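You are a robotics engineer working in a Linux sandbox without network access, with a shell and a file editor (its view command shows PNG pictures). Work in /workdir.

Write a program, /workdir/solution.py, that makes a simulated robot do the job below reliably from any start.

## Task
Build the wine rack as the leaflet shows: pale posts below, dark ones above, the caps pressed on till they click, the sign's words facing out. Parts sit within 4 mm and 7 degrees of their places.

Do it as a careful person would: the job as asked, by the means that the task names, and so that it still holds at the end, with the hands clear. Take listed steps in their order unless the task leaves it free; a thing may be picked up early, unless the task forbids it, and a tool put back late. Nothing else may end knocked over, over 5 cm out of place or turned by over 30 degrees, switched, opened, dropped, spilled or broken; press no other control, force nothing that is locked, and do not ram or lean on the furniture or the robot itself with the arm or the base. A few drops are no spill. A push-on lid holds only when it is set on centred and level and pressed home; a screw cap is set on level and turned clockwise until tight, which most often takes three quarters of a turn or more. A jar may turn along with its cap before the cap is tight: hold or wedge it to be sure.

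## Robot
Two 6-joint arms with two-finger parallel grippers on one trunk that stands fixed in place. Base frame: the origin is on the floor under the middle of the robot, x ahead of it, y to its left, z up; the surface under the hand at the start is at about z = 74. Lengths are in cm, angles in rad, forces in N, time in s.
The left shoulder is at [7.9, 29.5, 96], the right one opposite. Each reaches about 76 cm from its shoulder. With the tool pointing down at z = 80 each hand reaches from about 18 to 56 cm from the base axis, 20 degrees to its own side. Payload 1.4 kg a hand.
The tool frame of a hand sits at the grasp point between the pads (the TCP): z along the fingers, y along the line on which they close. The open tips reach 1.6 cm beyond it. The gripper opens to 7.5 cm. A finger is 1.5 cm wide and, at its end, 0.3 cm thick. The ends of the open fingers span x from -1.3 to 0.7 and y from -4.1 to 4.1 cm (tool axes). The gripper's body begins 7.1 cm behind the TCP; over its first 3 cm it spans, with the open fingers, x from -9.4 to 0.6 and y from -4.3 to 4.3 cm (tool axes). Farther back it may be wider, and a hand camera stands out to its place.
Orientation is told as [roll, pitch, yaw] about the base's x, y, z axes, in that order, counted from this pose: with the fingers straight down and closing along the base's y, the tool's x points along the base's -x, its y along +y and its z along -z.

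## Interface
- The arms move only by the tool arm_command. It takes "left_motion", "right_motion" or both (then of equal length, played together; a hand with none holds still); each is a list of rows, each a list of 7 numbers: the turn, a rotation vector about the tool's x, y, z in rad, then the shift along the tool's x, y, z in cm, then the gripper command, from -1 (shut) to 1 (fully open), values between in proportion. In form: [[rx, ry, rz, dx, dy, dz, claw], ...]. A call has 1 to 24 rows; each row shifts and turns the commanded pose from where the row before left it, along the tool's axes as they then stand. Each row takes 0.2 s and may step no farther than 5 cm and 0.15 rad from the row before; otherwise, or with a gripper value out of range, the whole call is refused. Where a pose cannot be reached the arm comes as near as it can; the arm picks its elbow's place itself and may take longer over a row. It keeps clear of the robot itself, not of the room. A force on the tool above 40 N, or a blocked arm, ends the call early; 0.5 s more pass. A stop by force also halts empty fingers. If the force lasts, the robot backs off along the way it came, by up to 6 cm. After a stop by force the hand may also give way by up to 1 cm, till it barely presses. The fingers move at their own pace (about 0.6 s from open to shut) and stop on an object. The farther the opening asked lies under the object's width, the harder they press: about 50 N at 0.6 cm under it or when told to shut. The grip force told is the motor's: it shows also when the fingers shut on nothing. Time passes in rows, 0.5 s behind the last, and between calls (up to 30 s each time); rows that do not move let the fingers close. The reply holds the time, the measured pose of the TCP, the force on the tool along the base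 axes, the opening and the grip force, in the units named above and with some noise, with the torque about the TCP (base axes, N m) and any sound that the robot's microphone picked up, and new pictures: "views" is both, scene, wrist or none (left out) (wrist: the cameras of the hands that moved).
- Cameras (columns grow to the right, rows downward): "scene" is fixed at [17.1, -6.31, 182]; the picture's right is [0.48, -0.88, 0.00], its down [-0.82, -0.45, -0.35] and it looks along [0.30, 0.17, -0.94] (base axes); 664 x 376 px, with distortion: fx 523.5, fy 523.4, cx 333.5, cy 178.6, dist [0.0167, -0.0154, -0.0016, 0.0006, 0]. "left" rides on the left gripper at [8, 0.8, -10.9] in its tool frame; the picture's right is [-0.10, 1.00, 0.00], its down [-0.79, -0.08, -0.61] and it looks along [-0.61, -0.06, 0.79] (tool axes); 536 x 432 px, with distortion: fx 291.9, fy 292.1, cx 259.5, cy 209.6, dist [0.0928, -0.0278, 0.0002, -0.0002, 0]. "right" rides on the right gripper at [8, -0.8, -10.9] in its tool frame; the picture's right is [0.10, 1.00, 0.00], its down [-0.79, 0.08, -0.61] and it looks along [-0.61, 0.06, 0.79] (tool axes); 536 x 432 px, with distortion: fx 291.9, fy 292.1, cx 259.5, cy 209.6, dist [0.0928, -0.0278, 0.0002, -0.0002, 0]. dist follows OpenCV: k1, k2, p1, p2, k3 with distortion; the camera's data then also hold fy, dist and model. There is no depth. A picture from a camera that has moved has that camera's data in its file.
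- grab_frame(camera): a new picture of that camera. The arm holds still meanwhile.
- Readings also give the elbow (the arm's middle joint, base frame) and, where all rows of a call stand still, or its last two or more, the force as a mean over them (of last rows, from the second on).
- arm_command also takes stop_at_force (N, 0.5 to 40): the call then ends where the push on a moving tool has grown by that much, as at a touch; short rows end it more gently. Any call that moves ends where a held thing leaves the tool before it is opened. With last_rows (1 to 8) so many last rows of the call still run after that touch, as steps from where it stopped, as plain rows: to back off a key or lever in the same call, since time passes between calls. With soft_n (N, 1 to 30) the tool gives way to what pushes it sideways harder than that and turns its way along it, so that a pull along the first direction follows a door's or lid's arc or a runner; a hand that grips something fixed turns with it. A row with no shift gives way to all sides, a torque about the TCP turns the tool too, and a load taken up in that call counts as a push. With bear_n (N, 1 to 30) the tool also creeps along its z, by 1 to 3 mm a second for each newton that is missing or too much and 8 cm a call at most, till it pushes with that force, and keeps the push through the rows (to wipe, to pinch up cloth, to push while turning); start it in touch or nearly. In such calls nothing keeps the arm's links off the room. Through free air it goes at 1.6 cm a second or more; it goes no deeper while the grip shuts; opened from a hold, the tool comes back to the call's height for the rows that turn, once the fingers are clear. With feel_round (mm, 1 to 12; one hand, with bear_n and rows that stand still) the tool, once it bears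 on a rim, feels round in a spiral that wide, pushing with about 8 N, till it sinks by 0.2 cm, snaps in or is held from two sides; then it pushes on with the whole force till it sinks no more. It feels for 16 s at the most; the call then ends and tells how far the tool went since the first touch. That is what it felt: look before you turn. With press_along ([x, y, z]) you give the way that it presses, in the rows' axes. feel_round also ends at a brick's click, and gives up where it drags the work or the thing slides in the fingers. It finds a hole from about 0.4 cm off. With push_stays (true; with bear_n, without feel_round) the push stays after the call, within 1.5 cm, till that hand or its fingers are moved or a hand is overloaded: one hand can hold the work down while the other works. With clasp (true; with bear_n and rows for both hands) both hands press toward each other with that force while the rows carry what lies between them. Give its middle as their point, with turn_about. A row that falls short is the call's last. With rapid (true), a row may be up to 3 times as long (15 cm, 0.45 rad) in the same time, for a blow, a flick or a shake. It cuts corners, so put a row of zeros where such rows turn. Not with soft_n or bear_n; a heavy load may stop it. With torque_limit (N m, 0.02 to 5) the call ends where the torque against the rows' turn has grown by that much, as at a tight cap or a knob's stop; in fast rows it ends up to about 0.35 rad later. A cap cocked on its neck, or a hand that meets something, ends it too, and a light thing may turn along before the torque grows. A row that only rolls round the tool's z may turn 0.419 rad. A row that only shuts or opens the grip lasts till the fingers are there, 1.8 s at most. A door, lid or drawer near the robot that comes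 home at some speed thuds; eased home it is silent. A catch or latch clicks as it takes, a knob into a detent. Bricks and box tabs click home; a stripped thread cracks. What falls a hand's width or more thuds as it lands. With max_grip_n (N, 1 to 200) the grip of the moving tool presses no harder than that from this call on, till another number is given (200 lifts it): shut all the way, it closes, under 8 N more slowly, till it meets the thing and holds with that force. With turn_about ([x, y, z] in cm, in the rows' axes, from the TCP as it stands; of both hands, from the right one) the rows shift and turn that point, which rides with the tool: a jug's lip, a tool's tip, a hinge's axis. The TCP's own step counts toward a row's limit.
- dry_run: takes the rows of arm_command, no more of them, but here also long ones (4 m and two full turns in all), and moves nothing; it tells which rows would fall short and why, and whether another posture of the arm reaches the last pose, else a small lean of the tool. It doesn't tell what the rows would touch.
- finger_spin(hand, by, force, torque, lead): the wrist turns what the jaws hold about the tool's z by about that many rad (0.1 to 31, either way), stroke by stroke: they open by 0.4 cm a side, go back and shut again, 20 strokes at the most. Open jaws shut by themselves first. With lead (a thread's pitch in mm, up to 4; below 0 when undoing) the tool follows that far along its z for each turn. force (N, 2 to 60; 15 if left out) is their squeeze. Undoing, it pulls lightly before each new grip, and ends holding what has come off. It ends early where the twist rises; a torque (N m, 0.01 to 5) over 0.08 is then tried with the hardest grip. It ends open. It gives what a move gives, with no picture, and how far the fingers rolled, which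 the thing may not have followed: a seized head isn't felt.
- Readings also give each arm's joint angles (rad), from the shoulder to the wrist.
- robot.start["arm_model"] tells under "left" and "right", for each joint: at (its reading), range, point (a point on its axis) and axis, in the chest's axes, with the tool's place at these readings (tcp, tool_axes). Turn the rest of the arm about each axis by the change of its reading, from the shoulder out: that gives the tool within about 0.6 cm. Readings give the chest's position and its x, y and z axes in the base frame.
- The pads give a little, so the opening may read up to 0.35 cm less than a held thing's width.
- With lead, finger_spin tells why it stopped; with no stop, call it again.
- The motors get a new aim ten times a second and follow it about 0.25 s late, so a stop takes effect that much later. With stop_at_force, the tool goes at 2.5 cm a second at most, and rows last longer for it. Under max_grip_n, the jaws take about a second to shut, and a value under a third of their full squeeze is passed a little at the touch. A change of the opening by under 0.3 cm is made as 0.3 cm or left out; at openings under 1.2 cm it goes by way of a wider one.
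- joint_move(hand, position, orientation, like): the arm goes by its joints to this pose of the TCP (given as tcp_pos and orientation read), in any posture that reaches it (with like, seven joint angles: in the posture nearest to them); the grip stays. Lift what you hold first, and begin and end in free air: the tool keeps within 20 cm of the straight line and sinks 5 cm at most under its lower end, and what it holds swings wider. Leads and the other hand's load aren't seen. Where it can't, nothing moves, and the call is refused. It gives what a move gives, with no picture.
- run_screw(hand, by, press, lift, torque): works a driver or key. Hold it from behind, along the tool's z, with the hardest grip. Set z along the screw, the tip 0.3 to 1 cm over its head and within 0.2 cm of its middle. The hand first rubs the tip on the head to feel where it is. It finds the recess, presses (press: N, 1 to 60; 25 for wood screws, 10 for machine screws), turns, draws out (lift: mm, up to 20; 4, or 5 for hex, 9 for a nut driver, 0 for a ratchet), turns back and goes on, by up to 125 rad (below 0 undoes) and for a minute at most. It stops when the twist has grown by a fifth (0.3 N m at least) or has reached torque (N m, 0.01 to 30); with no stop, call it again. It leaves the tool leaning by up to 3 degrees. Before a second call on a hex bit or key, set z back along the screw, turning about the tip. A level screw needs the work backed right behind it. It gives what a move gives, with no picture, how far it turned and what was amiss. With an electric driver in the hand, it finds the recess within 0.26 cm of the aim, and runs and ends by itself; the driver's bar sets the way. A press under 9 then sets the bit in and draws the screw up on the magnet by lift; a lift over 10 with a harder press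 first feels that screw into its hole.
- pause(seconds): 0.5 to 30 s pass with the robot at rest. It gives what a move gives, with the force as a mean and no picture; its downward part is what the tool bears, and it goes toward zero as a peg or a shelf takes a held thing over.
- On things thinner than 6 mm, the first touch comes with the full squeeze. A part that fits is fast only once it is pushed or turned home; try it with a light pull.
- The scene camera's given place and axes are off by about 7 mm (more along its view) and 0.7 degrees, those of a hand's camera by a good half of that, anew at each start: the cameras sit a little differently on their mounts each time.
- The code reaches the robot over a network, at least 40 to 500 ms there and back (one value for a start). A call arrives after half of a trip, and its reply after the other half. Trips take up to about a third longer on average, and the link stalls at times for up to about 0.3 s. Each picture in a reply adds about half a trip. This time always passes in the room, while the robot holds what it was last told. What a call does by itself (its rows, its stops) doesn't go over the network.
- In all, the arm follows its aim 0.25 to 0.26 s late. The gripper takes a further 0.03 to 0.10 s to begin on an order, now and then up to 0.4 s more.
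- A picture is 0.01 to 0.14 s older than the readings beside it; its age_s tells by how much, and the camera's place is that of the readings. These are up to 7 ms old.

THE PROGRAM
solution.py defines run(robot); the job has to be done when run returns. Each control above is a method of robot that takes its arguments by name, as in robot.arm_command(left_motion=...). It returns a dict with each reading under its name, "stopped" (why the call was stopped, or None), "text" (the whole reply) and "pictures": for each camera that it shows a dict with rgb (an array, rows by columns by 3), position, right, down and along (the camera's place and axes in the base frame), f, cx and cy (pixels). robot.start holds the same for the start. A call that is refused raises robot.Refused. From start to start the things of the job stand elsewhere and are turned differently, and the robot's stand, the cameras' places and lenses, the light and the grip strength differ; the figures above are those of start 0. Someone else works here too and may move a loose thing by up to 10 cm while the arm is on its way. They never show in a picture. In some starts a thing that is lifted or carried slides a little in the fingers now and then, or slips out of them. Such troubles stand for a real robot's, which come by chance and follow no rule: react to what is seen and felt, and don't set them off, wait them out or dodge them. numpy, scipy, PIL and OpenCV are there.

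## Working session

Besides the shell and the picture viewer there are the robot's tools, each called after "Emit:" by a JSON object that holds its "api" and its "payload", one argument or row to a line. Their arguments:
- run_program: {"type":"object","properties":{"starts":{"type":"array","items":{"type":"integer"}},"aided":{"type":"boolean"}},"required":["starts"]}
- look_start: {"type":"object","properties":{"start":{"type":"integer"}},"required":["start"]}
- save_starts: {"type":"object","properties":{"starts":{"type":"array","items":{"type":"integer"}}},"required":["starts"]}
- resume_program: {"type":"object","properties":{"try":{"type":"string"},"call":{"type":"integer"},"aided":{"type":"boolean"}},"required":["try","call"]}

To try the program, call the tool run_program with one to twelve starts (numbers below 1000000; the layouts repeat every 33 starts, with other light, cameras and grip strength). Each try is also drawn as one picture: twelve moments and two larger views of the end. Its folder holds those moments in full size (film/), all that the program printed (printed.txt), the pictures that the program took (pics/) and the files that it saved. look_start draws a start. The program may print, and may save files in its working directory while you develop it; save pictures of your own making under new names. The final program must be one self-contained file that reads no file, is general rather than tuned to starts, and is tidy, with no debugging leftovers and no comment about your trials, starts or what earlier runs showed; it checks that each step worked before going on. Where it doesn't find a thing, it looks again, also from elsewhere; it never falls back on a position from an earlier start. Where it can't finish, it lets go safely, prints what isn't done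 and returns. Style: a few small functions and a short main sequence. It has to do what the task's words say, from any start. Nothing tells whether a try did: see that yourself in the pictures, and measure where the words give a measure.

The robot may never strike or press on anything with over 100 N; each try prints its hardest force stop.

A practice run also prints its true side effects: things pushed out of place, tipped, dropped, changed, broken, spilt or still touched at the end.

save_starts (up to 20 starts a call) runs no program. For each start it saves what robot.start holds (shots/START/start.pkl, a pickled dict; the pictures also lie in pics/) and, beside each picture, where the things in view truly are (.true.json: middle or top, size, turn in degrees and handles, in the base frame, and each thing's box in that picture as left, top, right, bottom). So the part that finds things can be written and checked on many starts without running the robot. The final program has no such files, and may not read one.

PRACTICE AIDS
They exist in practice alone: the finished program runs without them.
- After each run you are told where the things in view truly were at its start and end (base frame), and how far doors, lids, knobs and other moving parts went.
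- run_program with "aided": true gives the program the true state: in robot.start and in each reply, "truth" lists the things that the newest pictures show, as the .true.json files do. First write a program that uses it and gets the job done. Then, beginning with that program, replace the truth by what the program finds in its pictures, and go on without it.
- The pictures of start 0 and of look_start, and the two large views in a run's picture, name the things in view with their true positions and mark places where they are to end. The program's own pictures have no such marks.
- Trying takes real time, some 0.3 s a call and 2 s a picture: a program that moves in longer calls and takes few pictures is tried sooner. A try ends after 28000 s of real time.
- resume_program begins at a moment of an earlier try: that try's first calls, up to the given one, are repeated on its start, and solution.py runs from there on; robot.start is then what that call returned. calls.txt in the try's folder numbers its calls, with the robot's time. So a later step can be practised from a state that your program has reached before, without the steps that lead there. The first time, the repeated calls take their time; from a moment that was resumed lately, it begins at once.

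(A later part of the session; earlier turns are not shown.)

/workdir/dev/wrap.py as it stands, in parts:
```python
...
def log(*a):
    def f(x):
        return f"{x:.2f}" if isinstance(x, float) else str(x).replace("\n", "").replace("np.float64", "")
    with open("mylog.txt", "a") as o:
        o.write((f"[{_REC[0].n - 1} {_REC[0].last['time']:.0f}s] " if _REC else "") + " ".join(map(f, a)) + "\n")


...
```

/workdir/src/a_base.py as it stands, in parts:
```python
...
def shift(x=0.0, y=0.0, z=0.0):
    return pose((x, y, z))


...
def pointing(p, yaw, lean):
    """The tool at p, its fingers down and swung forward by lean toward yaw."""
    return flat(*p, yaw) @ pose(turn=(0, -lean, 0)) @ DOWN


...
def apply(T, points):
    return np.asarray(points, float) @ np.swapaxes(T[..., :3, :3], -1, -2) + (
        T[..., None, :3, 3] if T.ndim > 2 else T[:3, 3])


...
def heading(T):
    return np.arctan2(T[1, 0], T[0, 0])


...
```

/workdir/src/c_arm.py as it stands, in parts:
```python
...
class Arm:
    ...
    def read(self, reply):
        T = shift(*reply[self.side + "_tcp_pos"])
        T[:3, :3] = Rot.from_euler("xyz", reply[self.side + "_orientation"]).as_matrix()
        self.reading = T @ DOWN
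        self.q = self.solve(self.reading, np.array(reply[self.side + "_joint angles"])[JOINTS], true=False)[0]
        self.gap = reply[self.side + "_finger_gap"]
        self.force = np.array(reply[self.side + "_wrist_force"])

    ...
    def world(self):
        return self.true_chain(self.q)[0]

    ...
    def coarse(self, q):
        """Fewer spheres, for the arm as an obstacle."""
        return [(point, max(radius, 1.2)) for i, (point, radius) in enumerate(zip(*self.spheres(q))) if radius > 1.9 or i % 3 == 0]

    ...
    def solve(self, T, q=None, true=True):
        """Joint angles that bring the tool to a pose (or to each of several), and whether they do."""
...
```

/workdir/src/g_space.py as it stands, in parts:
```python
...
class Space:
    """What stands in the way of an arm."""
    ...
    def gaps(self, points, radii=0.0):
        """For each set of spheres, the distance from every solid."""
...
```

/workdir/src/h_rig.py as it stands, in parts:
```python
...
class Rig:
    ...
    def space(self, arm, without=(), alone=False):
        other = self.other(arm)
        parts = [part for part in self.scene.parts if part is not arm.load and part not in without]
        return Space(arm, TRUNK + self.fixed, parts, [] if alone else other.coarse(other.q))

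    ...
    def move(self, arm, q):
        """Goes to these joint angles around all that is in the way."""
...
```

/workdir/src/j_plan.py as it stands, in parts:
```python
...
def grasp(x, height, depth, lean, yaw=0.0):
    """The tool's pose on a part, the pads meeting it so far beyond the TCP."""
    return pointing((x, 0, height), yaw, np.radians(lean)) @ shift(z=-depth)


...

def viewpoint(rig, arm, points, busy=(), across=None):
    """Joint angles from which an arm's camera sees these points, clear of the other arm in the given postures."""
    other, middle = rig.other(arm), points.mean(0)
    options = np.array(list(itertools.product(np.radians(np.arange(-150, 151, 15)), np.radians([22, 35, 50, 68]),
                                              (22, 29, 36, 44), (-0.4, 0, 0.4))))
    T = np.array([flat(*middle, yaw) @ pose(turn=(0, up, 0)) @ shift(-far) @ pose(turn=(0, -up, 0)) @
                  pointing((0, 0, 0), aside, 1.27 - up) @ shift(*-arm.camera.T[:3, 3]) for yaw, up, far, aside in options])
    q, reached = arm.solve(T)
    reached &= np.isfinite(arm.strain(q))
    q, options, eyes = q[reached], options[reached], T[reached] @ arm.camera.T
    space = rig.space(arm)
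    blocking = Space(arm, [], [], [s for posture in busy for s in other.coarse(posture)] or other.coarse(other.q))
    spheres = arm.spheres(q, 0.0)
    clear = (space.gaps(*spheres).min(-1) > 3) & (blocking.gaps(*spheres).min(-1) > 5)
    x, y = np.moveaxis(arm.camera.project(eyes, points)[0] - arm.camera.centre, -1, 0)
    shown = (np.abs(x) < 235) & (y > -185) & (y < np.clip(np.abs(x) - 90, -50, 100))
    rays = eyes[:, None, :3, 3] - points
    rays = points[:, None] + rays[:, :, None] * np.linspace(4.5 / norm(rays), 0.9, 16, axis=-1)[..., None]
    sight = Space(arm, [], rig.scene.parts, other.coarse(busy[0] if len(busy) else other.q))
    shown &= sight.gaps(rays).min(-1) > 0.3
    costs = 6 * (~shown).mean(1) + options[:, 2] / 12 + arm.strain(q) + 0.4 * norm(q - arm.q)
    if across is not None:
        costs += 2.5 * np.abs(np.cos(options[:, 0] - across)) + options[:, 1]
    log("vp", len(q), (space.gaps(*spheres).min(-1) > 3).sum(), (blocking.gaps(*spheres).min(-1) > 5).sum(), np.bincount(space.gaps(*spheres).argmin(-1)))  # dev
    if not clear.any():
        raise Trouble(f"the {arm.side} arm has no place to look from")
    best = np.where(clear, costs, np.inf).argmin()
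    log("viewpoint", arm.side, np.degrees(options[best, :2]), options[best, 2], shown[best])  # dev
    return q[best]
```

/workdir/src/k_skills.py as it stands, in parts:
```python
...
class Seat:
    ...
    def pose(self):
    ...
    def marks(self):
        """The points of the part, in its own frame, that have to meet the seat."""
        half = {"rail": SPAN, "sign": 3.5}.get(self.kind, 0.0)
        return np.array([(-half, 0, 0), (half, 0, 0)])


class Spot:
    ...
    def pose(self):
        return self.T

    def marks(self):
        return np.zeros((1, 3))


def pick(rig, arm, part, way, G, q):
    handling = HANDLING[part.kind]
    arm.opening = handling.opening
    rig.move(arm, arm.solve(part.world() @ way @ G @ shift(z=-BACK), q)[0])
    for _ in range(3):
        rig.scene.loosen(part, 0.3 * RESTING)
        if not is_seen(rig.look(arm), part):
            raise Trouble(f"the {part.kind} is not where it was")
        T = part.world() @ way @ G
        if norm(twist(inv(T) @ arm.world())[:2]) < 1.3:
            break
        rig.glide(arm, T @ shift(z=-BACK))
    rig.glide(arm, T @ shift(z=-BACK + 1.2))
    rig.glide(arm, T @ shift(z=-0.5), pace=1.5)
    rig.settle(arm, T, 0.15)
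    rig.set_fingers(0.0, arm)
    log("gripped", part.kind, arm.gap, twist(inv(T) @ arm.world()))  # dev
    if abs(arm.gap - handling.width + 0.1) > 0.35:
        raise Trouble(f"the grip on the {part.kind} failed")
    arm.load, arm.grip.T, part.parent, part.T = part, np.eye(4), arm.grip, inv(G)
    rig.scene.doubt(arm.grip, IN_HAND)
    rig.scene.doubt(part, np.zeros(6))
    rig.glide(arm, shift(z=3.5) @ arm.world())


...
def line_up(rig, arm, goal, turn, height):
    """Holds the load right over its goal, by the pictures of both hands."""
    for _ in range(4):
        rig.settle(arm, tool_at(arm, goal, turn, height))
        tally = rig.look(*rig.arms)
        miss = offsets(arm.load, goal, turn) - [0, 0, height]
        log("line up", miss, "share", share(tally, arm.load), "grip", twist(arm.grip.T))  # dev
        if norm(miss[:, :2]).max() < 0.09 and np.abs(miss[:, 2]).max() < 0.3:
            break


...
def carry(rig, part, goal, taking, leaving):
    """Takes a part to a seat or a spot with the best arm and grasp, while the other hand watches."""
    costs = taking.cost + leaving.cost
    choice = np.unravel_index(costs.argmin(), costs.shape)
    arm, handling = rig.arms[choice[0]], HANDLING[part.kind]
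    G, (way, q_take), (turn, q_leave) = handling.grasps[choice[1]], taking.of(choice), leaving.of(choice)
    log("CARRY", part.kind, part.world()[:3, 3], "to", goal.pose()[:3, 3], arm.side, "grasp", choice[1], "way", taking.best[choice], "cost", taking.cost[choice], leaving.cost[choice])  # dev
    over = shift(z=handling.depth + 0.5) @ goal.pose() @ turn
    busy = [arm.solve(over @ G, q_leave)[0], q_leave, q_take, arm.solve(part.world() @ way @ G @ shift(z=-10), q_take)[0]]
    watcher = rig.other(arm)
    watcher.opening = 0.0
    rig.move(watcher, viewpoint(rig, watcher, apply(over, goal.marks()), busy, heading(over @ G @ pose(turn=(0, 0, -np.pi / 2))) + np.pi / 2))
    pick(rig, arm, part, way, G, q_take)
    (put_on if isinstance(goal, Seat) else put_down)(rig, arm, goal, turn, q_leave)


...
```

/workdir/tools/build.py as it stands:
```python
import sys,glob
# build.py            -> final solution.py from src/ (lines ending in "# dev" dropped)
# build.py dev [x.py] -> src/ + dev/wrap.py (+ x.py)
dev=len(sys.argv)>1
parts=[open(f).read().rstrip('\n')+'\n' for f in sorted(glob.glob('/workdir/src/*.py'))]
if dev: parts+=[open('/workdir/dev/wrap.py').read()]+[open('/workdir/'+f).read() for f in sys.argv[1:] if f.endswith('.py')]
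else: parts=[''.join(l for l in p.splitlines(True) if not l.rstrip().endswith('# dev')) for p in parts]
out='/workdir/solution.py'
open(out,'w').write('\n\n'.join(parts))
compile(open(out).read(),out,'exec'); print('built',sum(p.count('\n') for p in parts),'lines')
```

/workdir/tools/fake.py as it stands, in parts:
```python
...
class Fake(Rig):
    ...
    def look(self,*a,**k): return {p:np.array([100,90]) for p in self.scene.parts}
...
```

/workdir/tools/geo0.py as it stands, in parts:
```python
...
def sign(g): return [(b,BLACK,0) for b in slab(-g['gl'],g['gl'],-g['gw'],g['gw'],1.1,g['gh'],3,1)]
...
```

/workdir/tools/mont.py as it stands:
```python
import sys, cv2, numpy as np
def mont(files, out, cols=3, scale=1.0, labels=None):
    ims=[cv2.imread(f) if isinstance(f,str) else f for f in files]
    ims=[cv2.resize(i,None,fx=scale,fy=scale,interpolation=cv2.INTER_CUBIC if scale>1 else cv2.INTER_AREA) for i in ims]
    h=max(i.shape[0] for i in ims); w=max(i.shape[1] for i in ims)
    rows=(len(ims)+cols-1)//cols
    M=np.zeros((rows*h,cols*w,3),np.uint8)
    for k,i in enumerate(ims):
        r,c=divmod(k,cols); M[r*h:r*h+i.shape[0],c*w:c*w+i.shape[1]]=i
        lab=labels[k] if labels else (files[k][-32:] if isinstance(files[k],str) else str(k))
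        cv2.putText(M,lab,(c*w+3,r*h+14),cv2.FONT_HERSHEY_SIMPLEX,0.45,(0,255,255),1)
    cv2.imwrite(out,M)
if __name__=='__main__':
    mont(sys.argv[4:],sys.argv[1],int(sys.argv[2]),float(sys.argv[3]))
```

```bash
cd /workdir && python3 - <<'EOF'
p='/workdir/src/j_plan.py'; s=open(p).read()
s=''.join(l for l in s.splitlines(True) if 'log("vp"' not in l)
s=s.replace('''def viewpoint(rig, arm, points, busy=(), across=None):
    """Joint angles from which an arm's camera sees these points, clear of the other arm in the given postures."""''','''def viewpoint(rig, arm, points, across=None):
    """Joint angles from which an arm's camera sees these points, if asked at a right angle to a direction."""''')
s=s.replace('''    space = rig.space(arm)
    blocking = Space(arm, [], [], [s for posture in busy for s in other.coarse(posture)] or other.coarse(other.q))
    spheres = arm.spheres(q, 0.0)
    clear = (space.gaps(*spheres).min(-1) > 3) & (blocking.gaps(*spheres).min(-1) > 5)
''','''    spheres, load = arm.spheres(q, 0.0), [other.load] if other.load else []
    clear = Space(arm, TRUNK, []).gaps(*spheres).min(-1) > 1.5
    clear &= Space(arm, rig.fixed, rig.scene.parts).gaps(*spheres).min(-1) > 3.5
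    clear &= Space(arm, [], load, other.coarse(other.q)).gaps(*spheres).min(-1) > 8
''')
s=s.replace("other.coarse(busy[0] if len(busy) else other.q))","other.coarse(other.q))")
open(p,'w').write(s)
p='/workdir/src/k_skills.py'; s=open(p).read()
a=s.index('    over = shift(z=handling.depth + 0.5)'); b=s.index('    pick(rig, arm, part, way, G, q_take)')
s=s[:a]+'''    make_room(rig, arm, np.linspace(q_take, q_leave, 7))
'''+s[b:]
s=s.replace('''def pick(rig''','''def park(rig, arm):
    side = np.sign(arm.pivots[0, 1])
    arm.opening = 0.0
    rig.move(arm, arm.solve(pointing((25, 34 * side, 102), 0, 0))[0])


def make_room(rig, arm, postures):
    """Parks the other arm if it is near any of these postures."""
    other = rig.other(arm)
    if Space(arm, [], [], other.coarse(other.q)).gaps(*arm.spheres(postures)).min() < 7:
        park(rig, other)


def pick(rig''')
s=s.replace('''    rig.look(*rig.arms)
    for attempt in range(4):''','''    watcher = rig.other(arm)
    watcher.opening = 0.0
    rig.move(watcher, viewpoint(rig, watcher, apply(shift(z=depth) @ seat.pose(), seat.marks()), heading(arm.world())))
    rig.look(*rig.arms)
    for attempt in range(4):''')
s=s.replace('"""Takes a part to a seat or a spot with the best arm and grasp, while the other hand watches."""','"""Takes a part to a seat or a spot with the best arm and grasp."""')
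open(p,'w').write(s)
EOF
python3 tools/fake.py 4 -v 2>&1 | cut -c1-170 | grep -v "^move .* 1 \["| head -70
```

```text
CARRY sign [ 23.14 -13.41  74.4 ] to [26.88 12.7  75.6 ] left grasp 12 way 0 cost 1.4 1.1
move left 2 [26.88 12.7  82.  ]
viewpoint right [120.  22.] 44.0 [ True  True]
CARRY rail [23.22 47.8  74.  ] to [42.68 12.69 75.6 ] left grasp 4 way 9 cost 1.5 1.1
move left 2 [22.9  43.61 80.8 ]
move left 3 [42.68 16.89 84.3 ]
viewpoint right [45. 35.] 36.0 [ True  True]
CARRY rail [29.96 47.54 74.  ] to [30.68 12.7  75.6 ] left grasp 5 way 9 cost 1.3 3.5
move left 2 [30.29 42.52 80.73]
move left 2 [30.68 16.95 84.3 ]
viewpoint right [45. 35.] 36.0 [ True  True]
CARRY pale post [ 42.38 -15.97  74.8 ] to [42.69 26.69 78.4 ] left grasp 1 way 14 cost 1.0 0.1
move left 3 [42.69 26.69 87.6 ]
viewpoint right [45. 22.] 29.0 [ True  True]
CARRY pale post [ 43.34 -21.08  74.81] to [30.69 26.7  78.4 ] right grasp 2 way 15 cost 1.2 0.2
move right 2 [ 41.89 -18.58  83.85]
move right 3 [30.69 26.7  87.6 ]
viewpoint left [-60.  22.] 29.0 [ True  True]
CARRY pale post [ 45.31 -31.42  74.8 ] to [42.67 -1.31 78.4 ] right grasp 0 way 14 cost 1.0 0.3
move right 4 [ 45.11 -30.27  84.75]
move right 3 [42.67 -1.31 87.6 ]
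viewpoint left [-30.  35.] 36.0 [ True  True]
move left 2 [30.02 11.05 97.02]
CARRY pale post [ 44.31 -26.24  74.8 ] to [30.67 -1.3  78.4 ] right grasp 1 way 1 cost 0.5 0.1
move right 3 [ 42.2  -27.01  84.3 ]
viewpoint left [-120.   35.] 36.0 [ True  True]
CARRY rail [35.93 47.09 74.  ] to [42.68 12.69 85.6 ] left grasp 5 way 9 cost 1.6 0.1
move left 2 [36.17 42.07 80.72]
move left 3 [42.68 16.94 94.3 ]
viewpoint right [30. 22.] 36.0 [ True  True]
move right 2 [ 25.15   3.49 102.84]
CARRY rail [41.23 47.12 74.  ] to [30.68 12.7  85.6 ] left grasp 4 way 9 cost 1.2 0.2
move left 2 [41.2  42.92 80.8 ]
move left 3 [30.68 16.9  94.3 ]
viewpoint right [45. 35.] 36.0 [ True  True]
CARRY dark post [ 48.3  -14.88  74.8 ] to [42.69 26.69 88.4 ] left grasp 3 way 13 cost 0.6 0.3
move left 3 [ 48.89 -11.48  83.29]
viewpoint right [45. 22.] 29.0 [ True  True]
CARRY dark post [ 49.27 -19.99  74.8 ] to [30.69 26.7  88.4 ] right grasp 3 way 16 cost 0.9 0.3
move right 3 [ 46.62 -17.78  83.29]
move right 2 [30.69 26.7  97.6 ]
viewpoint left [-45.  22.] 29.0 [ True  True]
CARRY dark post [ 50.23 -25.13  74.8 ] to [42.67 -1.31 88.4 ] right grasp 1 way 14 cost 0.3 0.1
move right 3 [ 49.85 -22.91  84.3 ]
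move right 2 [42.67 -1.31 97.6 ]
viewpoint left [-30.  22.] 29.0 [ True  True]
move left 2 [ 26.95   0.85 100.27]
CARRY dark post [ 51.23 -30.27  74.8 ] to [30.67 -1.3  88.4 ] right grasp 1 way 16 cost 0.0 0.1
move left 2 [ 25.  34. 102.]
move right 3 [ 49.5  -28.82  84.3 ]
move right 2 [30.67 -1.3  97.6 ]
viewpoint left [-45.  22.] 29.0 [ True  True]
move left 2 [ 16.04   4.85 100.27]
CARRY rail [48.1  47.91 74.  ] to [42.68 12.69 95.6 ] left grasp 11 way 9 cost 1.6 1.3
move left 3 [48.06 49.71 80.16]
move left 3 [ 42.67   8.64 104.26]
viewpoint right [30. 22.] 36.0 [ True  True]
CARRY rail [55.15 46.37 74.  ] to [30.68 12.7  95.6 ] left grasp 6 way 9 cost 1.1 0.5
move left 2 [54.84 40.54 80.51]
move left 2 [ 30.68  17.   104.28]
viewpoint right [45. 22.] 29.0 [ True False]
move right 2 [ 16.04   6.59 110.22]
CARRY cap [ 27.13 -30.68  74.  ] to [42.69 26.69 98.4 ] left grasp 3 way 14 cost 1.7 1.6
move left 3 [ 26.57 -27.46  79.63]
move left 3 [ 42.52  27.15 104.08]
viewpoint right [45. 22.] 29.0 [ True  True]
CARRY cap [53.02 -5.54 74.  ] to [ 27.7 -21.   74. ] right grasp 0 way 14 cost 1.1 1.3
move right 2 [53.02 -5.54 80.75]
move right 3 [ 27.7  -21.    79.25]
CARRY cap [ 27.7 -21.   74. ] to [30.69 26.7  98.4 ] left grasp 2 way 17 cost 1.4 1.6
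```

```bash
cd /workdir && python3 tools/build.py dev
```

```text
built 1468 lines
```

Emit:
{"api": "run_program", "payload": {
  "starts": [4,10,25,32],
  "aided": true
}}

```text
start 4: the program ran to its end; ended at 129 s after 77 calls; force stops 0; side effects: wr sign is still touched; picture: runs/011_start4/film.png
truly, at the start (base frame, cm): rack base middle [35.3, 12.7, 77.0], turned -90.0 degrees; scalloped rail middle [23.0, 47.6, 75.4], turned -94.0 degrees; scalloped rail middle [29.7, 47.3, 75.4], turned -86.0 degrees; scalloped rail middle [35.6, 46.9, 75.4], turned -87.0 degrees; scalloped rail middle [40.9, 46.9, 75.4], turned -90.0 degrees; scalloped rail middle [47.7, 47.7, 75.4], turned -89.0 degrees; scalloped rail middle [54.8, 46.2, 75.4], turned -93.0 degrees; dark post middle [48.1, -14.8, 80.6], turned -79.0 degrees; dark post middle [49.1, -19.9, 80.6], turned -79.0 degrees; dark post middle [50.1, -25.0, 80.6], turned -79.0 degrees; dark post middle [51.1, -30.1, 80.6], turned -79.0 degrees; pale post middle [42.2, -15.9, 80.6], turned -79.0 degrees; pale post middle [43.2, -21.0, 80.6], turned -79.0 degrees; pale post middle [44.2, -26.1, 80.6], turned -79.0 degrees; pale post middle [45.2, -31.2, 80.6], turned -79.0 degrees; slate sign middle [23.2, -13.3, 76.5], turned -72.0 degrees
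truly, at the end (base frame, cm): rack base middle [35.3, 12.7, 77.0], turned -90.0 degrees; scalloped rail middle [23.0, 47.6, 75.4], turned -94.0 degrees; scalloped rail middle [29.7, 47.3, 75.4], turned -86.0 degrees; scalloped rail middle [35.6, 46.9, 75.4], turned -87.0 degrees; scalloped rail middle [40.9, 46.9, 75.4], turned -90.0 degrees; scalloped rail middle [47.7, 47.7, 75.4], turned -89.0 degrees; scalloped rail middle [54.8, 46.2, 75.4], turned -93.0 degrees; dark post middle [48.1, -14.8, 80.6], turned -79.0 degrees; dark post middle [49.1, -19.9, 80.6], turned -79.0 degrees; dark post middle [50.1, -25.0, 80.6], turned -79.0 degrees; dark post middle [51.1, -30.1, 80.6], turned -79.0 degrees; pale post middle [42.2, -15.9, 80.6], turned -79.0 degrees; pale post middle [43.2, -21.0, 80.6], turned -79.0 degrees; pale post middle [44.2, -26.1, 80.6], turned -79.0 degrees; slate sign middle [26.9, 12.6, 79.3], turned -90.0 degrees; brass cap middle [27.0, -30.6, 75.1], turned 172.0 degrees
Not done: the sign does not go on

start 10: the program ran to its end; ended at 164 s after 85 calls; force stops 0; side effects: wr sign is still touched; picture: runs/011_start10/film.png
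truly, at the start (base frame, cm): rack base middle [39.3, 9.0, 77.0], turned -90.0 degrees; scalloped rail middle [24.7, 30.5, 75.4], turned -88.0 degrees; scalloped rail middle [29.7, 42.7, 75.4], turned -89.0 degrees; scalloped rail middle [36.0, 42.7, 75.4], turned -93.0 degrees; scalloped rail middle [40.8, 42.5, 75.4], turned -90.0 degrees; scalloped rail middle [45.3, 44.2, 75.4], turned -87.0 degrees; scalloped rail middle [53.6, 44.5, 75.4], turned -89.0 degrees; dark post middle [48.4, -17.9, 80.6], turned -90.0 degrees; dark post middle [48.4, -23.1, 80.6], turned -90.0 degrees; dark post middle [48.4, -28.3, 80.6], turned -90.0 degrees; dark post middle [48.4, -33.5, 80.6], turned -90.0 degrees; pale post middle [42.4, -17.9, 80.6], turned -90.0 degrees; pale post middle [42.4, -23.1, 80.6], turned -90.0 degrees; pale post middle [42.4, -28.3, 80.6], turned -90.0 degrees; pale post middle [42.4, -33.5, 80.6], turned -90.0 degrees; slate sign middle [27.1, -28.1, 76.5], turned -73.0 degrees
truly, at the end (base frame, cm): rack base middle [39.3, 9.0, 77.0], turned -90.0 degrees; scalloped rail middle [24.7, 30.5, 75.4], turned -88.0 degrees; scalloped rail middle [29.7, 42.7, 75.4], turned -89.0 degrees; scalloped rail middle [36.0, 42.7, 75.4], turned -93.0 degrees; scalloped rail middle [40.8, 42.5, 75.4], turned -90.0 degrees; scalloped rail middle [45.3, 44.2, 75.4], turned -87.0 degrees; scalloped rail middle [53.6, 44.5, 75.4], turned -89.0 degrees; dark post middle [48.4, -17.9, 80.6], turned -90.0 degrees; dark post middle [48.4, -23.1, 80.6], turned -90.0 degrees; dark post middle [48.4, -28.3, 80.6], turned -90.0 degrees; dark post middle [48.4, -33.5, 80.6], turned -90.0 degrees; pale post middle [42.4, -17.9, 80.6], turned -90.0 degrees; pale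 post middle [42.4, -23.1, 80.6], turned -90.0 degrees; slate sign middle [30.9, 8.8, 79.7], turned -89.0 degrees; brass cap middle [55.2, -21.1, 75.1], turned 48.0 degrees; brass cap middle [54.2, -12.1, 75.1], turned -154.0 degrees
Not done: the sign does not go on

start 25: the program ran to its end; ended at 161 s after 98 calls; force stops 0; side effects: wr sign is still touched; picture: runs/011_start25/film.png
truly, at the start (base frame, cm): rack base middle [39.3, 6.9, 77.0], turned -90.0 degrees; scalloped rail middle [21.1, 18.0, 75.4], turned 101.0 degrees; scalloped rail middle [29.4, 42.0, 75.4], turned -87.0 degrees; scalloped rail middle [35.9, 44.0, 75.4], turned -93.0 degrees; scalloped rail middle [41.9, 41.5, 75.4], turned -88.0 degrees; scalloped rail middle [48.1, 40.5, 75.4], turned -90.0 degrees; scalloped rail middle [54.7, 27.5, 75.4], turned -91.0 degrees; dark post middle [47.8, -14.2, 80.6], turned -90.0 degrees; dark post middle [47.7, -19.4, 80.6], turned -90.0 degrees; dark post middle [47.7, -24.6, 80.6], turned -90.0 degrees; dark post middle [47.7, -29.8, 80.6], turned -90.0 degrees; pale post middle [41.8, -14.2, 80.6], turned -90.0 degrees; pale post middle [41.7, -19.4, 80.6], turned -90.0 degrees; pale post middle [41.7, -24.6, 80.6], turned -90.0 degrees; pale post middle [41.7, -29.8, 80.6], turned -90.0 degrees; slate sign middle [23.0, -27.1, 76.5], turned -100.0 degrees
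truly, at the end (base frame, cm): rack base middle [39.3, 6.9, 77.0], turned -90.0 degrees; scalloped rail middle [21.1, 18.0, 75.4], turned 101.0 degrees; scalloped rail middle [29.4, 42.0, 75.4], turned -87.0 degrees; scalloped rail middle [35.9, 44.0, 75.4], turned -93.0 degrees; scalloped rail middle [41.9, 41.5, 75.4], turned -88.0 degrees; scalloped rail middle [48.1, 40.5, 75.4], turned -90.0 degrees; scalloped rail middle [54.7, 27.5, 75.4], turned -91.0 degrees; dark post middle [47.8, -14.2, 80.6], turned -90.0 degrees; dark post middle [47.7, -19.4, 80.6], turned -90.0 degrees; dark post middle [47.7, -24.6, 80.6], turned -90.0 degrees; dark post middle [47.7, -29.8, 80.6], turned -90.0 degrees; pale post middle [41.8, -14.2, 80.6], turned -90.0 degrees; pale post middle [41.7, -19.4, 80.6], turned -90.0 degrees; pale post middle [41.7, -24.6, 80.6], turned -90.0 degrees; pale post middle [41.7, -29.8, 80.6], turned -90.0 degrees; slate sign middle [30.7, 6.8, 79.8], turned -89.0 degrees
Not done: the sign does not go on

start 32: the program ran to its end; ended at 144 s after 86 calls; force stops 0; side effects: wr sign is still touched; picture: runs/011_start32/film.png
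truly, at the start (base frame, cm): rack base middle [32.2, 12.2, 77.0], turned -100.0 degrees; scalloped rail middle [25.3, 47.9, 75.4], turned -89.0 degrees; scalloped rail middle [31.1, 48.7, 75.4], turned -91.0 degrees; scalloped rail middle [36.3, 51.2, 75.4], turned 92.0 degrees; scalloped rail middle [40.8, 47.5, 75.4], turned -90.0 degrees; scalloped rail middle [46.0, 48.3, 75.4], turned -89.0 degrees; scalloped rail middle [57.3, 45.0, 75.4], turned 94.0 degrees; dark post middle [47.1, -11.2, 80.6], turned -81.0 degrees; dark post middle [47.9, -16.4, 80.6], turned -81.0 degrees; dark post middle [48.7, -21.5, 80.6], turned -81.0 degrees; dark post middle [49.5, -26.7, 80.6], turned -81.0 degrees; pale post middle [41.2, -12.2, 80.6], turned -81.0 degrees; pale post middle [42.0, -17.3, 80.6], turned -81.0 degrees; pale post middle [42.8, -22.4, 80.6], turned -81.0 degrees; pale post middle [43.6, -27.6, 80.6], turned -81.0 degrees; slate sign middle [24.0, -11.5, 76.5], turned -86.0 degrees
truly, at the end (base frame, cm): rack base middle [32.2, 12.2, 77.0], turned -100.0 degrees; scalloped rail middle [25.3, 47.9, 75.4], turned -89.0 degrees; scalloped rail middle [31.1, 48.7, 75.4], turned -91.0 degrees; scalloped rail middle [36.3, 51.2, 75.4], turned 92.0 degrees; scalloped rail middle [40.8, 47.5, 75.4], turned -90.0 degrees; scalloped rail middle [46.0, 48.3, 75.4], turned -89.0 degrees; scalloped rail middle [57.3, 45.0, 75.4], turned 94.0 degrees; dark post middle [47.1, -11.2, 80.6], turned -81.0 degrees; dark post middle [47.9, -16.4, 80.6], turned -81.0 degrees; dark post middle [48.7, -21.5, 80.6], turned -81.0 degrees; dark post middle [49.5, -26.7, 80.6], turned -81.0 degrees; pale post middle [41.2, -12.2, 80.6], turned -81.0 degrees; pale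 post middle [42.0, -17.3, 80.6], turned -81.0 degrees; pale post middle [42.8, -22.4, 80.6], turned -81.0 degrees; pale post middle [43.6, -27.6, 80.6], turned -81.0 degrees; slate sign middle [23.9, 14.2, 79.5], turned -101.0 degrees
Not done: the sign does not go on
```

```bash
cd /workdir; cut -c1-190 runs/011_start10/mylog.txt | tail -n +14 | head -75; ls runs/011_start10 | grep fit | tr '\n' ' '
```

```text
[19 38s] found [('mat', [43.0, -25.0], (0.86)), ('rail', [25.0, 31.0], (0.9)), ('rail', [30.0, 43.0], (0.82)), ('rail', [36.0, 43.0], (0.91)), ('rail', [41.0, 43.0], (0.92)), ('rail', [45.0,
[19 38s] found [('pale post', [43.0, -18.0], (0.93))]
[19 38s] found []
[19 38s] found []
[19 38s] CARRY sign [ 27.19 -27.9   74.4 ] to [30.82  9.24 75.78] left grasp 6 way 0 cost 1.47 1.42
[19 38s] move right 1 [ 25. -34. 102.]
[20 51s] move left 2 [ 26.27 -24.16  81.74]
[23 59s]   glide l [-0.24 -0.38  1.25] miss [ 0.02  0.1  -0.08] [ 0.07  0.12 -0.14  0.29  0.44  0.01] [ 1.  1. -1.  1.  1.  1.]
[24 61s]   glide l [-0.13 -0.06  2.77] miss [-0.09 -0.07 -0.23] [ 0.09  0.48 -0.45  0.04 -0.01  0.14] [ 1.  1. -1.  1. -1.  1.]
[25 63s]   glide l [-0.06  0.11  0.28] miss [ 0.27  0.1  -0.16] [-0.25  0.47 -0.62  0.34  0.08 -0.08] [-1.   1.  -1.   1.   0.5 -1. ]
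[26 64s]   glide l [-0.09 -0.29 -0.13] miss [-0.13  0.06 -0.35] [ 0.07  0.1   0.56 -0.47 -0.07  0.14] [ 1.  -1.   1.  -1.  -1.   0.7]
[27 66s]   glide l [-0.24  0.11 -0.27] miss [ 0.24  0.22 -0.12] [-0.22 -0.14  0.51 -0.13  0.24 -0.1 ] [-1. -1. -1.  1.  1. -1.]
[28 68s]   glide l [-0.19 -0.29 -0.04] miss [-0.03 -0.31  0.53] [ 0.1   0.06 -1.18  0.55 -0.02  0.16] [ 1.   1.  -1.   1.  -1.   0.8]
[29 69s]   glide l [0.5  0.11 0.32] miss [ 0.07  0.01 -0.13] [-0.04 -0.17  0.68 -0.66  0.04 -0.17] [-1.  -1.   1.  -1.   0.4 -1. ]
[30 70s] gripped sign 0.51 [ 0.04  0.08  0.1  -0.   -0.    0.  ]
[31 72s]   glide l [-1.65  0.01 -3.09] miss [-0.11  0.27 -0.57] [-0.02  0.15  0.79 -0.18 -0.15 -0.  ] [-1.  -1.  -1.   1.  -0.6 -0.4]
[31 72s] move left 2 [30.85 10.97 82.15]
[32 76s] viewpoint right [45. 35.] 36.00 [ True  True]
[32 76s] move right 1 [19.47 -1.45 93.67]
[35 84s]   glide l [0.31 0.55 1.34] miss [ 0.08 -0.18  0.08] [ 0.3   0.25 -0.59  0.45  0.15  0.28] [-1.  1.  1. -1. -1.  1.]
[36 85s]   glide l [ 0.2  -0.07 -0.01] miss [-0.02  0.   -0.  ] [ 0.05 -0.05  0.07 -0.02  0.03 -0.09] [-1. -1.  1. -1. -1. -1.]
[37 86s] line up [[-0.08 -0.01 -0.05] [-0.12 -0.01 -0.01]] share 0.79 grip [-0.04 -0.   -0.12  0.    0.    0.  ]
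[38 88s]   glide l [-0.02  0.09 -0.03] miss [-0.24  0.08 -0.1 ] [ 0.25  0.    0.19  0.26  0.23 -0.01] [ 1.  1. -1.  1.  1.  1.]
[39 90s]   glide l [-0.12  0.24 -0.05] miss [ 0.23 -0.17  0.19] [-0.13 -0.05 -0.35 -0.02 -0.34 -0.05] [-1.  0. -1. -1. -1. -0.]
[40 92s]   glide l [ 0.24 -0.23  0.08] miss [ 0.01 -0.   -0.02] [ 0.04  0.06 -0.04  0.01  0.07  0.03] [1.  1.  1.  0.5 1.  0.3]
[41 93s] line up [[ 0.08  0.04  0.  ] [ 0.09  0.04 -0.  ]] share 0.76 grip [-0.03 -0.   -0.14  0.    0.    0.  ]
[42 95s]   glide l [-0.03 -0.08  0.02] miss [ 0.02 -0.01  0.06] [ 0.01 -0.18  0.1  -0.1   0.02 -0.03] [ 1.  -1.   1.   0.4 -1.   0.4]
[43 97s]   glide l [ 0.04 -0.02  0.05] miss [0.09 0.03 0.01] [-0.13 -0.04  0.06 -0.21  0.02 -0.04] [-0.3  1.  -1.   1.  -0.5  0.2]
[44 98s]   glide l [-0.02 -0.09  0.02] miss [ 0.07 -0.02  0.02] [-0.02 -0.04  0.03 -0.18  0.02 -0.04] [ 1.   1.  -1.   1.  -0.5  0.2]
[45 100s]   glide l [ 0.03 -0.07  0.01] miss [-0.06  0.01 -0.  ] [ 0.08  0.02 -0.05  0.22  0.06  0.02] [ 1.   1.  -1.   1.  -0.5  0.3]
[46 101s]   glide l [-0.01  0.06  0.  ] miss [0.09 0.   0.04] [-0.17 -0.11  0.14 -0.31 -0.14 -0.05] [-1.  -0.8  1.  -1.  -1.  -0.3]
[47 102s] line up [[ 0.06  0.03 -0.03] [ 0.06  0.03  0.01]] share 0.78 grip [-0.02 -0.   -0.14  0.    0.    0.  ]
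[48 105s]   glide l [ 0.71 -0.04  1.41] miss [ 0.08 -0.03  0.94] [-0.06 -1.73 -0.63  2.06  0.03  0.42] [ 1.  1.  1. -1.  1.  1.]
[48 105s] down [[ 0.07 -0.04  0.83] [ 0.12 -0.04  0.85]] [-2.5  1.6 10.4]
[50 107s] seated? [[0.15 0.03 0.96] [0.22 0.03 0.98]] share 0.66 grip [ 0.01  0.   -0.16  0.    0.    0.  ]
[51 109s]   glide l [-0.4  -0.01 -0.74] miss [-0.1   0.14 -0.22] [-0.09  0.16  0.47 -0.51  0.07  0.07] [-1.  -1.  -1.   1.  -0.1 -0.2]
[52 111s]   glide l [-0.12 -0.06  0.15] miss [ 0.    0.08 -0.07] [-0.07  0.15 -0.03  0.07  0.11  0.11] [ 1.  1. -1.  1. -1. -1.]
[53 112s]   glide l [-0.1  -0.   -0.02] miss [-0.   -0.    0.01] [-0.03  0.01 -0.02  0.05 -0.08 -0.02] [ 1. -1.  1. -1. -1. -1.]
[54 114s] line up [[ 0.    0.06 -0.04] [-0.01  0.06 -0.04]] share 0.62 grip [ 0.01  0.   -0.17 -0.    0.    0.  ]
[55 116s]   glide l [0.68 0.02 1.41] miss [ 0.19 -0.01  0.94] [-0.15 -1.69 -0.67  1.98  0.09 -0.03] [ 1.  1.  1. -1.  1.  1.]
[55 116s] down [[ 0.21 -0.02  0.83] [ 0.23 -0.02  0.85]] [-2.2  1.9  8.9]
[57 118s] seated? [[ 0.23 -0.11  1.04] [ 0.22 -0.11  1.05]] share 0.70 grip [-0.08 -0.   -0.21  0.    0.01  0.01]
[58 121s]   glide l [-0.36 -0.   -0.67] miss [-0.08  0.09 -0.11] [-0.04  0.13  0.12  0.02  0.05 -0.  ] [-1.  -1.  -1.   1.  -0.1 -0.2]
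[59 122s]   glide l [ 0.1  -0.12  0.17] miss [ 0.15 -0.16  0.14] [ 0.12 -0.13 -0.16 -0.17  0.03 -0.  ] [-0.3  1.   1.  -1.  -1.   0.7]
[60 124s]   glide l [ 0.21 -0.15  0.05] miss [-0.1   0.08 -0.05] [-0.11  0.02  0.11  0.17 -0.19 -0.15] [-1.   1.   1.   1.  -0.7 -0. ]
[61 125s]   glide l [-0.09  0.1  -0.  ] miss [-0.08 -0.02  0.03] [ 0.09 -0.1   0.03  0.13 -0.03  0.08] [ 1.  -0.9 -1.  -1.   1.   1. ]
[62 127s]   glide l [0.03 0.08 0.02] miss [ 0.06 -0.04 -0.  ] [ 0.    0.02  0.04 -0.27  0.    0.09] [-1.   1.  -1.  -1.   0.6 -0.8]
[63 129s]   glide l [ 0.04 -0.06 -0.02] miss [ 0.09 -0.08  0.05] [ 0.01 -0.09  0.08 -0.33 -0.06 -0.13] [-0.1 -1.  -1.   1.  -0.2 -0.8]
[64 130s] line up [[ 0.07 -0.06  0.01] [ 0.04 -0.06  0.01]] share 0.73 grip [-0.07 -0.   -0.2  -0.    0.01  0.01]
[65 132s]   glide l [ 0.06 -0.05 -0.02] miss [-0.15  0.04 -0.06] [0.16 0.06 0.03 0.27 0.12 0.07] [-1.   0.5  0.8  1.  -1.   1. ]
[66 134s]   glide l [-0.06  0.15 -0.04] miss [ 0.04 -0.02  0.01] [ 0.07 -0.03  0.02 -0.11  0.14  0.03] [-1.  -1.  -1.  -1.  -1.  -0.7]
[67 134s] line up [[ 0.01 -0.06 -0.  ] [-0.01 -0.06  0.  ]] share 0.63 grip [-0.06 -0.   -0.19 -0.    0.01  0.01]
[68 137s]   glide l [0.82 0.02 1.38] miss [ 0.16 -0.12  0.98] [-0.1  -1.66 -0.78  2.   -0.13  0.57] [-1.   1.   1.  -1.  -0.1  1. ]
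[68 137s] down [[ 0.14 -0.13  0.87] [ 0.22 -0.13  0.91]] [-1.2  1.2 10.3]
[70 139s] seated? [[ 0.21 -0.21  0.99] [ 0.27 -0.21  1.07]] share 0.68 grip [-0.06 -0.01 -0.16 -0.    0.01  0.01]
[71 141s]   glide l [-0.39 -0.01 -0.71] miss [-0.22  0.23 -0.32] [-0.13  0.32  0.47 -0.26  0.01  0.08] [-1.  -1.  -1.   1.  -0.1 -0.2]
[72 143s]   glide l [-0.04 -0.01  0.03] miss [-0.03 -0.01 -0.04] [-0.17  0.05  0.16 -0.24 -0.39 -0.  ] [ 1.  1. -1.  1.  1. -1.]
[73 145s]   glide l [-0.01  0.02 -0.04] miss [-0.02  0.1  -0.03] [-0.06 -0.01  0.06  0.1   0.13  0.01] [ 1. -1. -1.  1.  1. -0.]
[74 146s]   glide l [-0.1   0.02  0.02] miss [ 0.   -0.02 -0.04] [ 0.03  0.13 -0.04 -0.06 -0.01  0.04] [ 1.   0.7 -1.  -1.  -1.  -0.1]
[75 147s] line up [[ 0.03  0.08 -0.04] [ 0.05  0.08 -0.06]] share 0.77 grip [-0.04 -0.   -0.18 -0.    0.01  0.01]
[76 150s]   glide l [-0.08 -0.03 -0.  ] miss [-0.03  0.07  0.01] [-0.05 -0.01 -0.09  0.36  0.02 -0.2 ] [ 1.  -1.  -0.3  0.8 -1.  -1. ]
[77 151s]   glide l [-0.05  0.03  0.04] miss [-0.12  0.09 -0.02] [-0.1   0.02 -0.01  0.42 -0.15 -0.08] [ 1.   0.5  1.  -1.  -0.7  1. ]
[78 153s]   glide l [-0.1   0.12  0.02] miss [0.05 0.07 0.02] [ 0.07 -0.06 -0.04  0.11  0.41 -0.09] [ 1.  -1.   0.8 -1.   1.   0.6]
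[79 154s]   glide l [-0.05 -0.05  0.05] miss [ 0.18 -0.02 -0.01] [-0.2   0.11 -0.02 -0.39 -0.1  -0.06] [-1.   1.   1.  -1.  -1.   0.7]
[80 156s]   glide l [ 0.02 -0.18 -0.02] miss [-0.03 -0.05 -0.  ] [ 0.11  0.07 -0.09  0.12 -0.01 -0.08] [ 1.  -1.   1.   1.   1.   0.4]
[81 157s] line up [[-0.03 -0.02 -0.03] [-0.05 -0.02 -0.02]] share 0.59 grip [-0.03 -0.   -0.18 -0.    0.01  0.01]
[82 160s]   glide l [0.76 0.05 1.38] miss [ 0.04 -0.16  0.95] [ 0.18 -1.75 -0.61  1.96  0.02  0.18] [ 1.  1.  1. -1.  1.  1.]
[82 160s] down [[ 0.05 -0.17  0.84] [ 0.05 -0.17  0.87]] [-1.   2.2 10.8]
[84 162s] seated? [[ 0.12 -0.19  0.94] [ 0.13 -0.19  1.01]] share 0.64 grip [ 0.01  0.   -0.16 -0.   -0.    0.01]
[85 164s]   glide l [-0.41 -0.01 -0.75] miss [ 0.02  0.08 -0.08] [-0.17  0.24 -0.09  0.11 -0.02  0.03] [-1.  -1.  -1.   1.  -0.1 -0.2]
fit022_left.jpg fit034_left.jpg fit034_right.jpg fit037_left.jpg fit037_right.jpg fit041_left.jpg fit041_right.jpg fit047_left.jpg fit047_right.jpg fit050_left.jpg fit050_right.jpg fit054_left.jpg fit054_right.jpg fit057_left.jpg fit057_right.jpg fit064_left.jpg fit064_right.jpg fit067_left.jpg fit067_right.jpg fit070_left.jpg fit070_right.jpg fit075_left.jpg fit075_right.jpg fit081_left.jpg fit081_right.jpg fit084_left.jpg fit084_right.jpg 
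```

```bash
cd /workdir && cat > tools/zoom.py <<'EOF'
# zoom.py run n:side:x:y[:r] ...  -> crops of raw picture and overlay
import sys,cv2,numpy as np,glob
sys.path.insert(0,'/workdir/tools')
from mont import mont
run=sys.argv[1]; ims=[]; labs=[]
for a in sys.argv[2:]:
    f=a.split(':'); n=int(f[0]); side={'l':'left','r':'right'}[f[1][0]]
    name=f'/workdir/runs/{run}/my{n:03d}_{side}.png' if f[1].endswith('w') else f'/workdir/runs/{run}/fit{n:03d}_{side}.jpg'
    im=cv2.imread(name)
    if f[1].endswith('w'): im=np.clip(im*1.3,0,255).astype(np.uint8)
    if len(f)>2:
        x,y=int(f[2]),int(f[3]); r=int(f[4]) if len(f)>4 else 70
        im=cv2.copyMakeBorder(im,r,r,r,r,0)[y:y+2*r,x:x+2*r]; im=cv2.resize(im,(432,432),interpolation=cv2.INTER_CUBIC)
    ims.append(im); labs.append(a)
mont(ims,'/workdir/view/a.png',min(len(ims),3 if len(ims)!=4 else 2),1,labs)
EOF
python3 tools/zoom.py 011_start10 47:l 47:r 50:lw 50:rw
```

```text
(no output)
```

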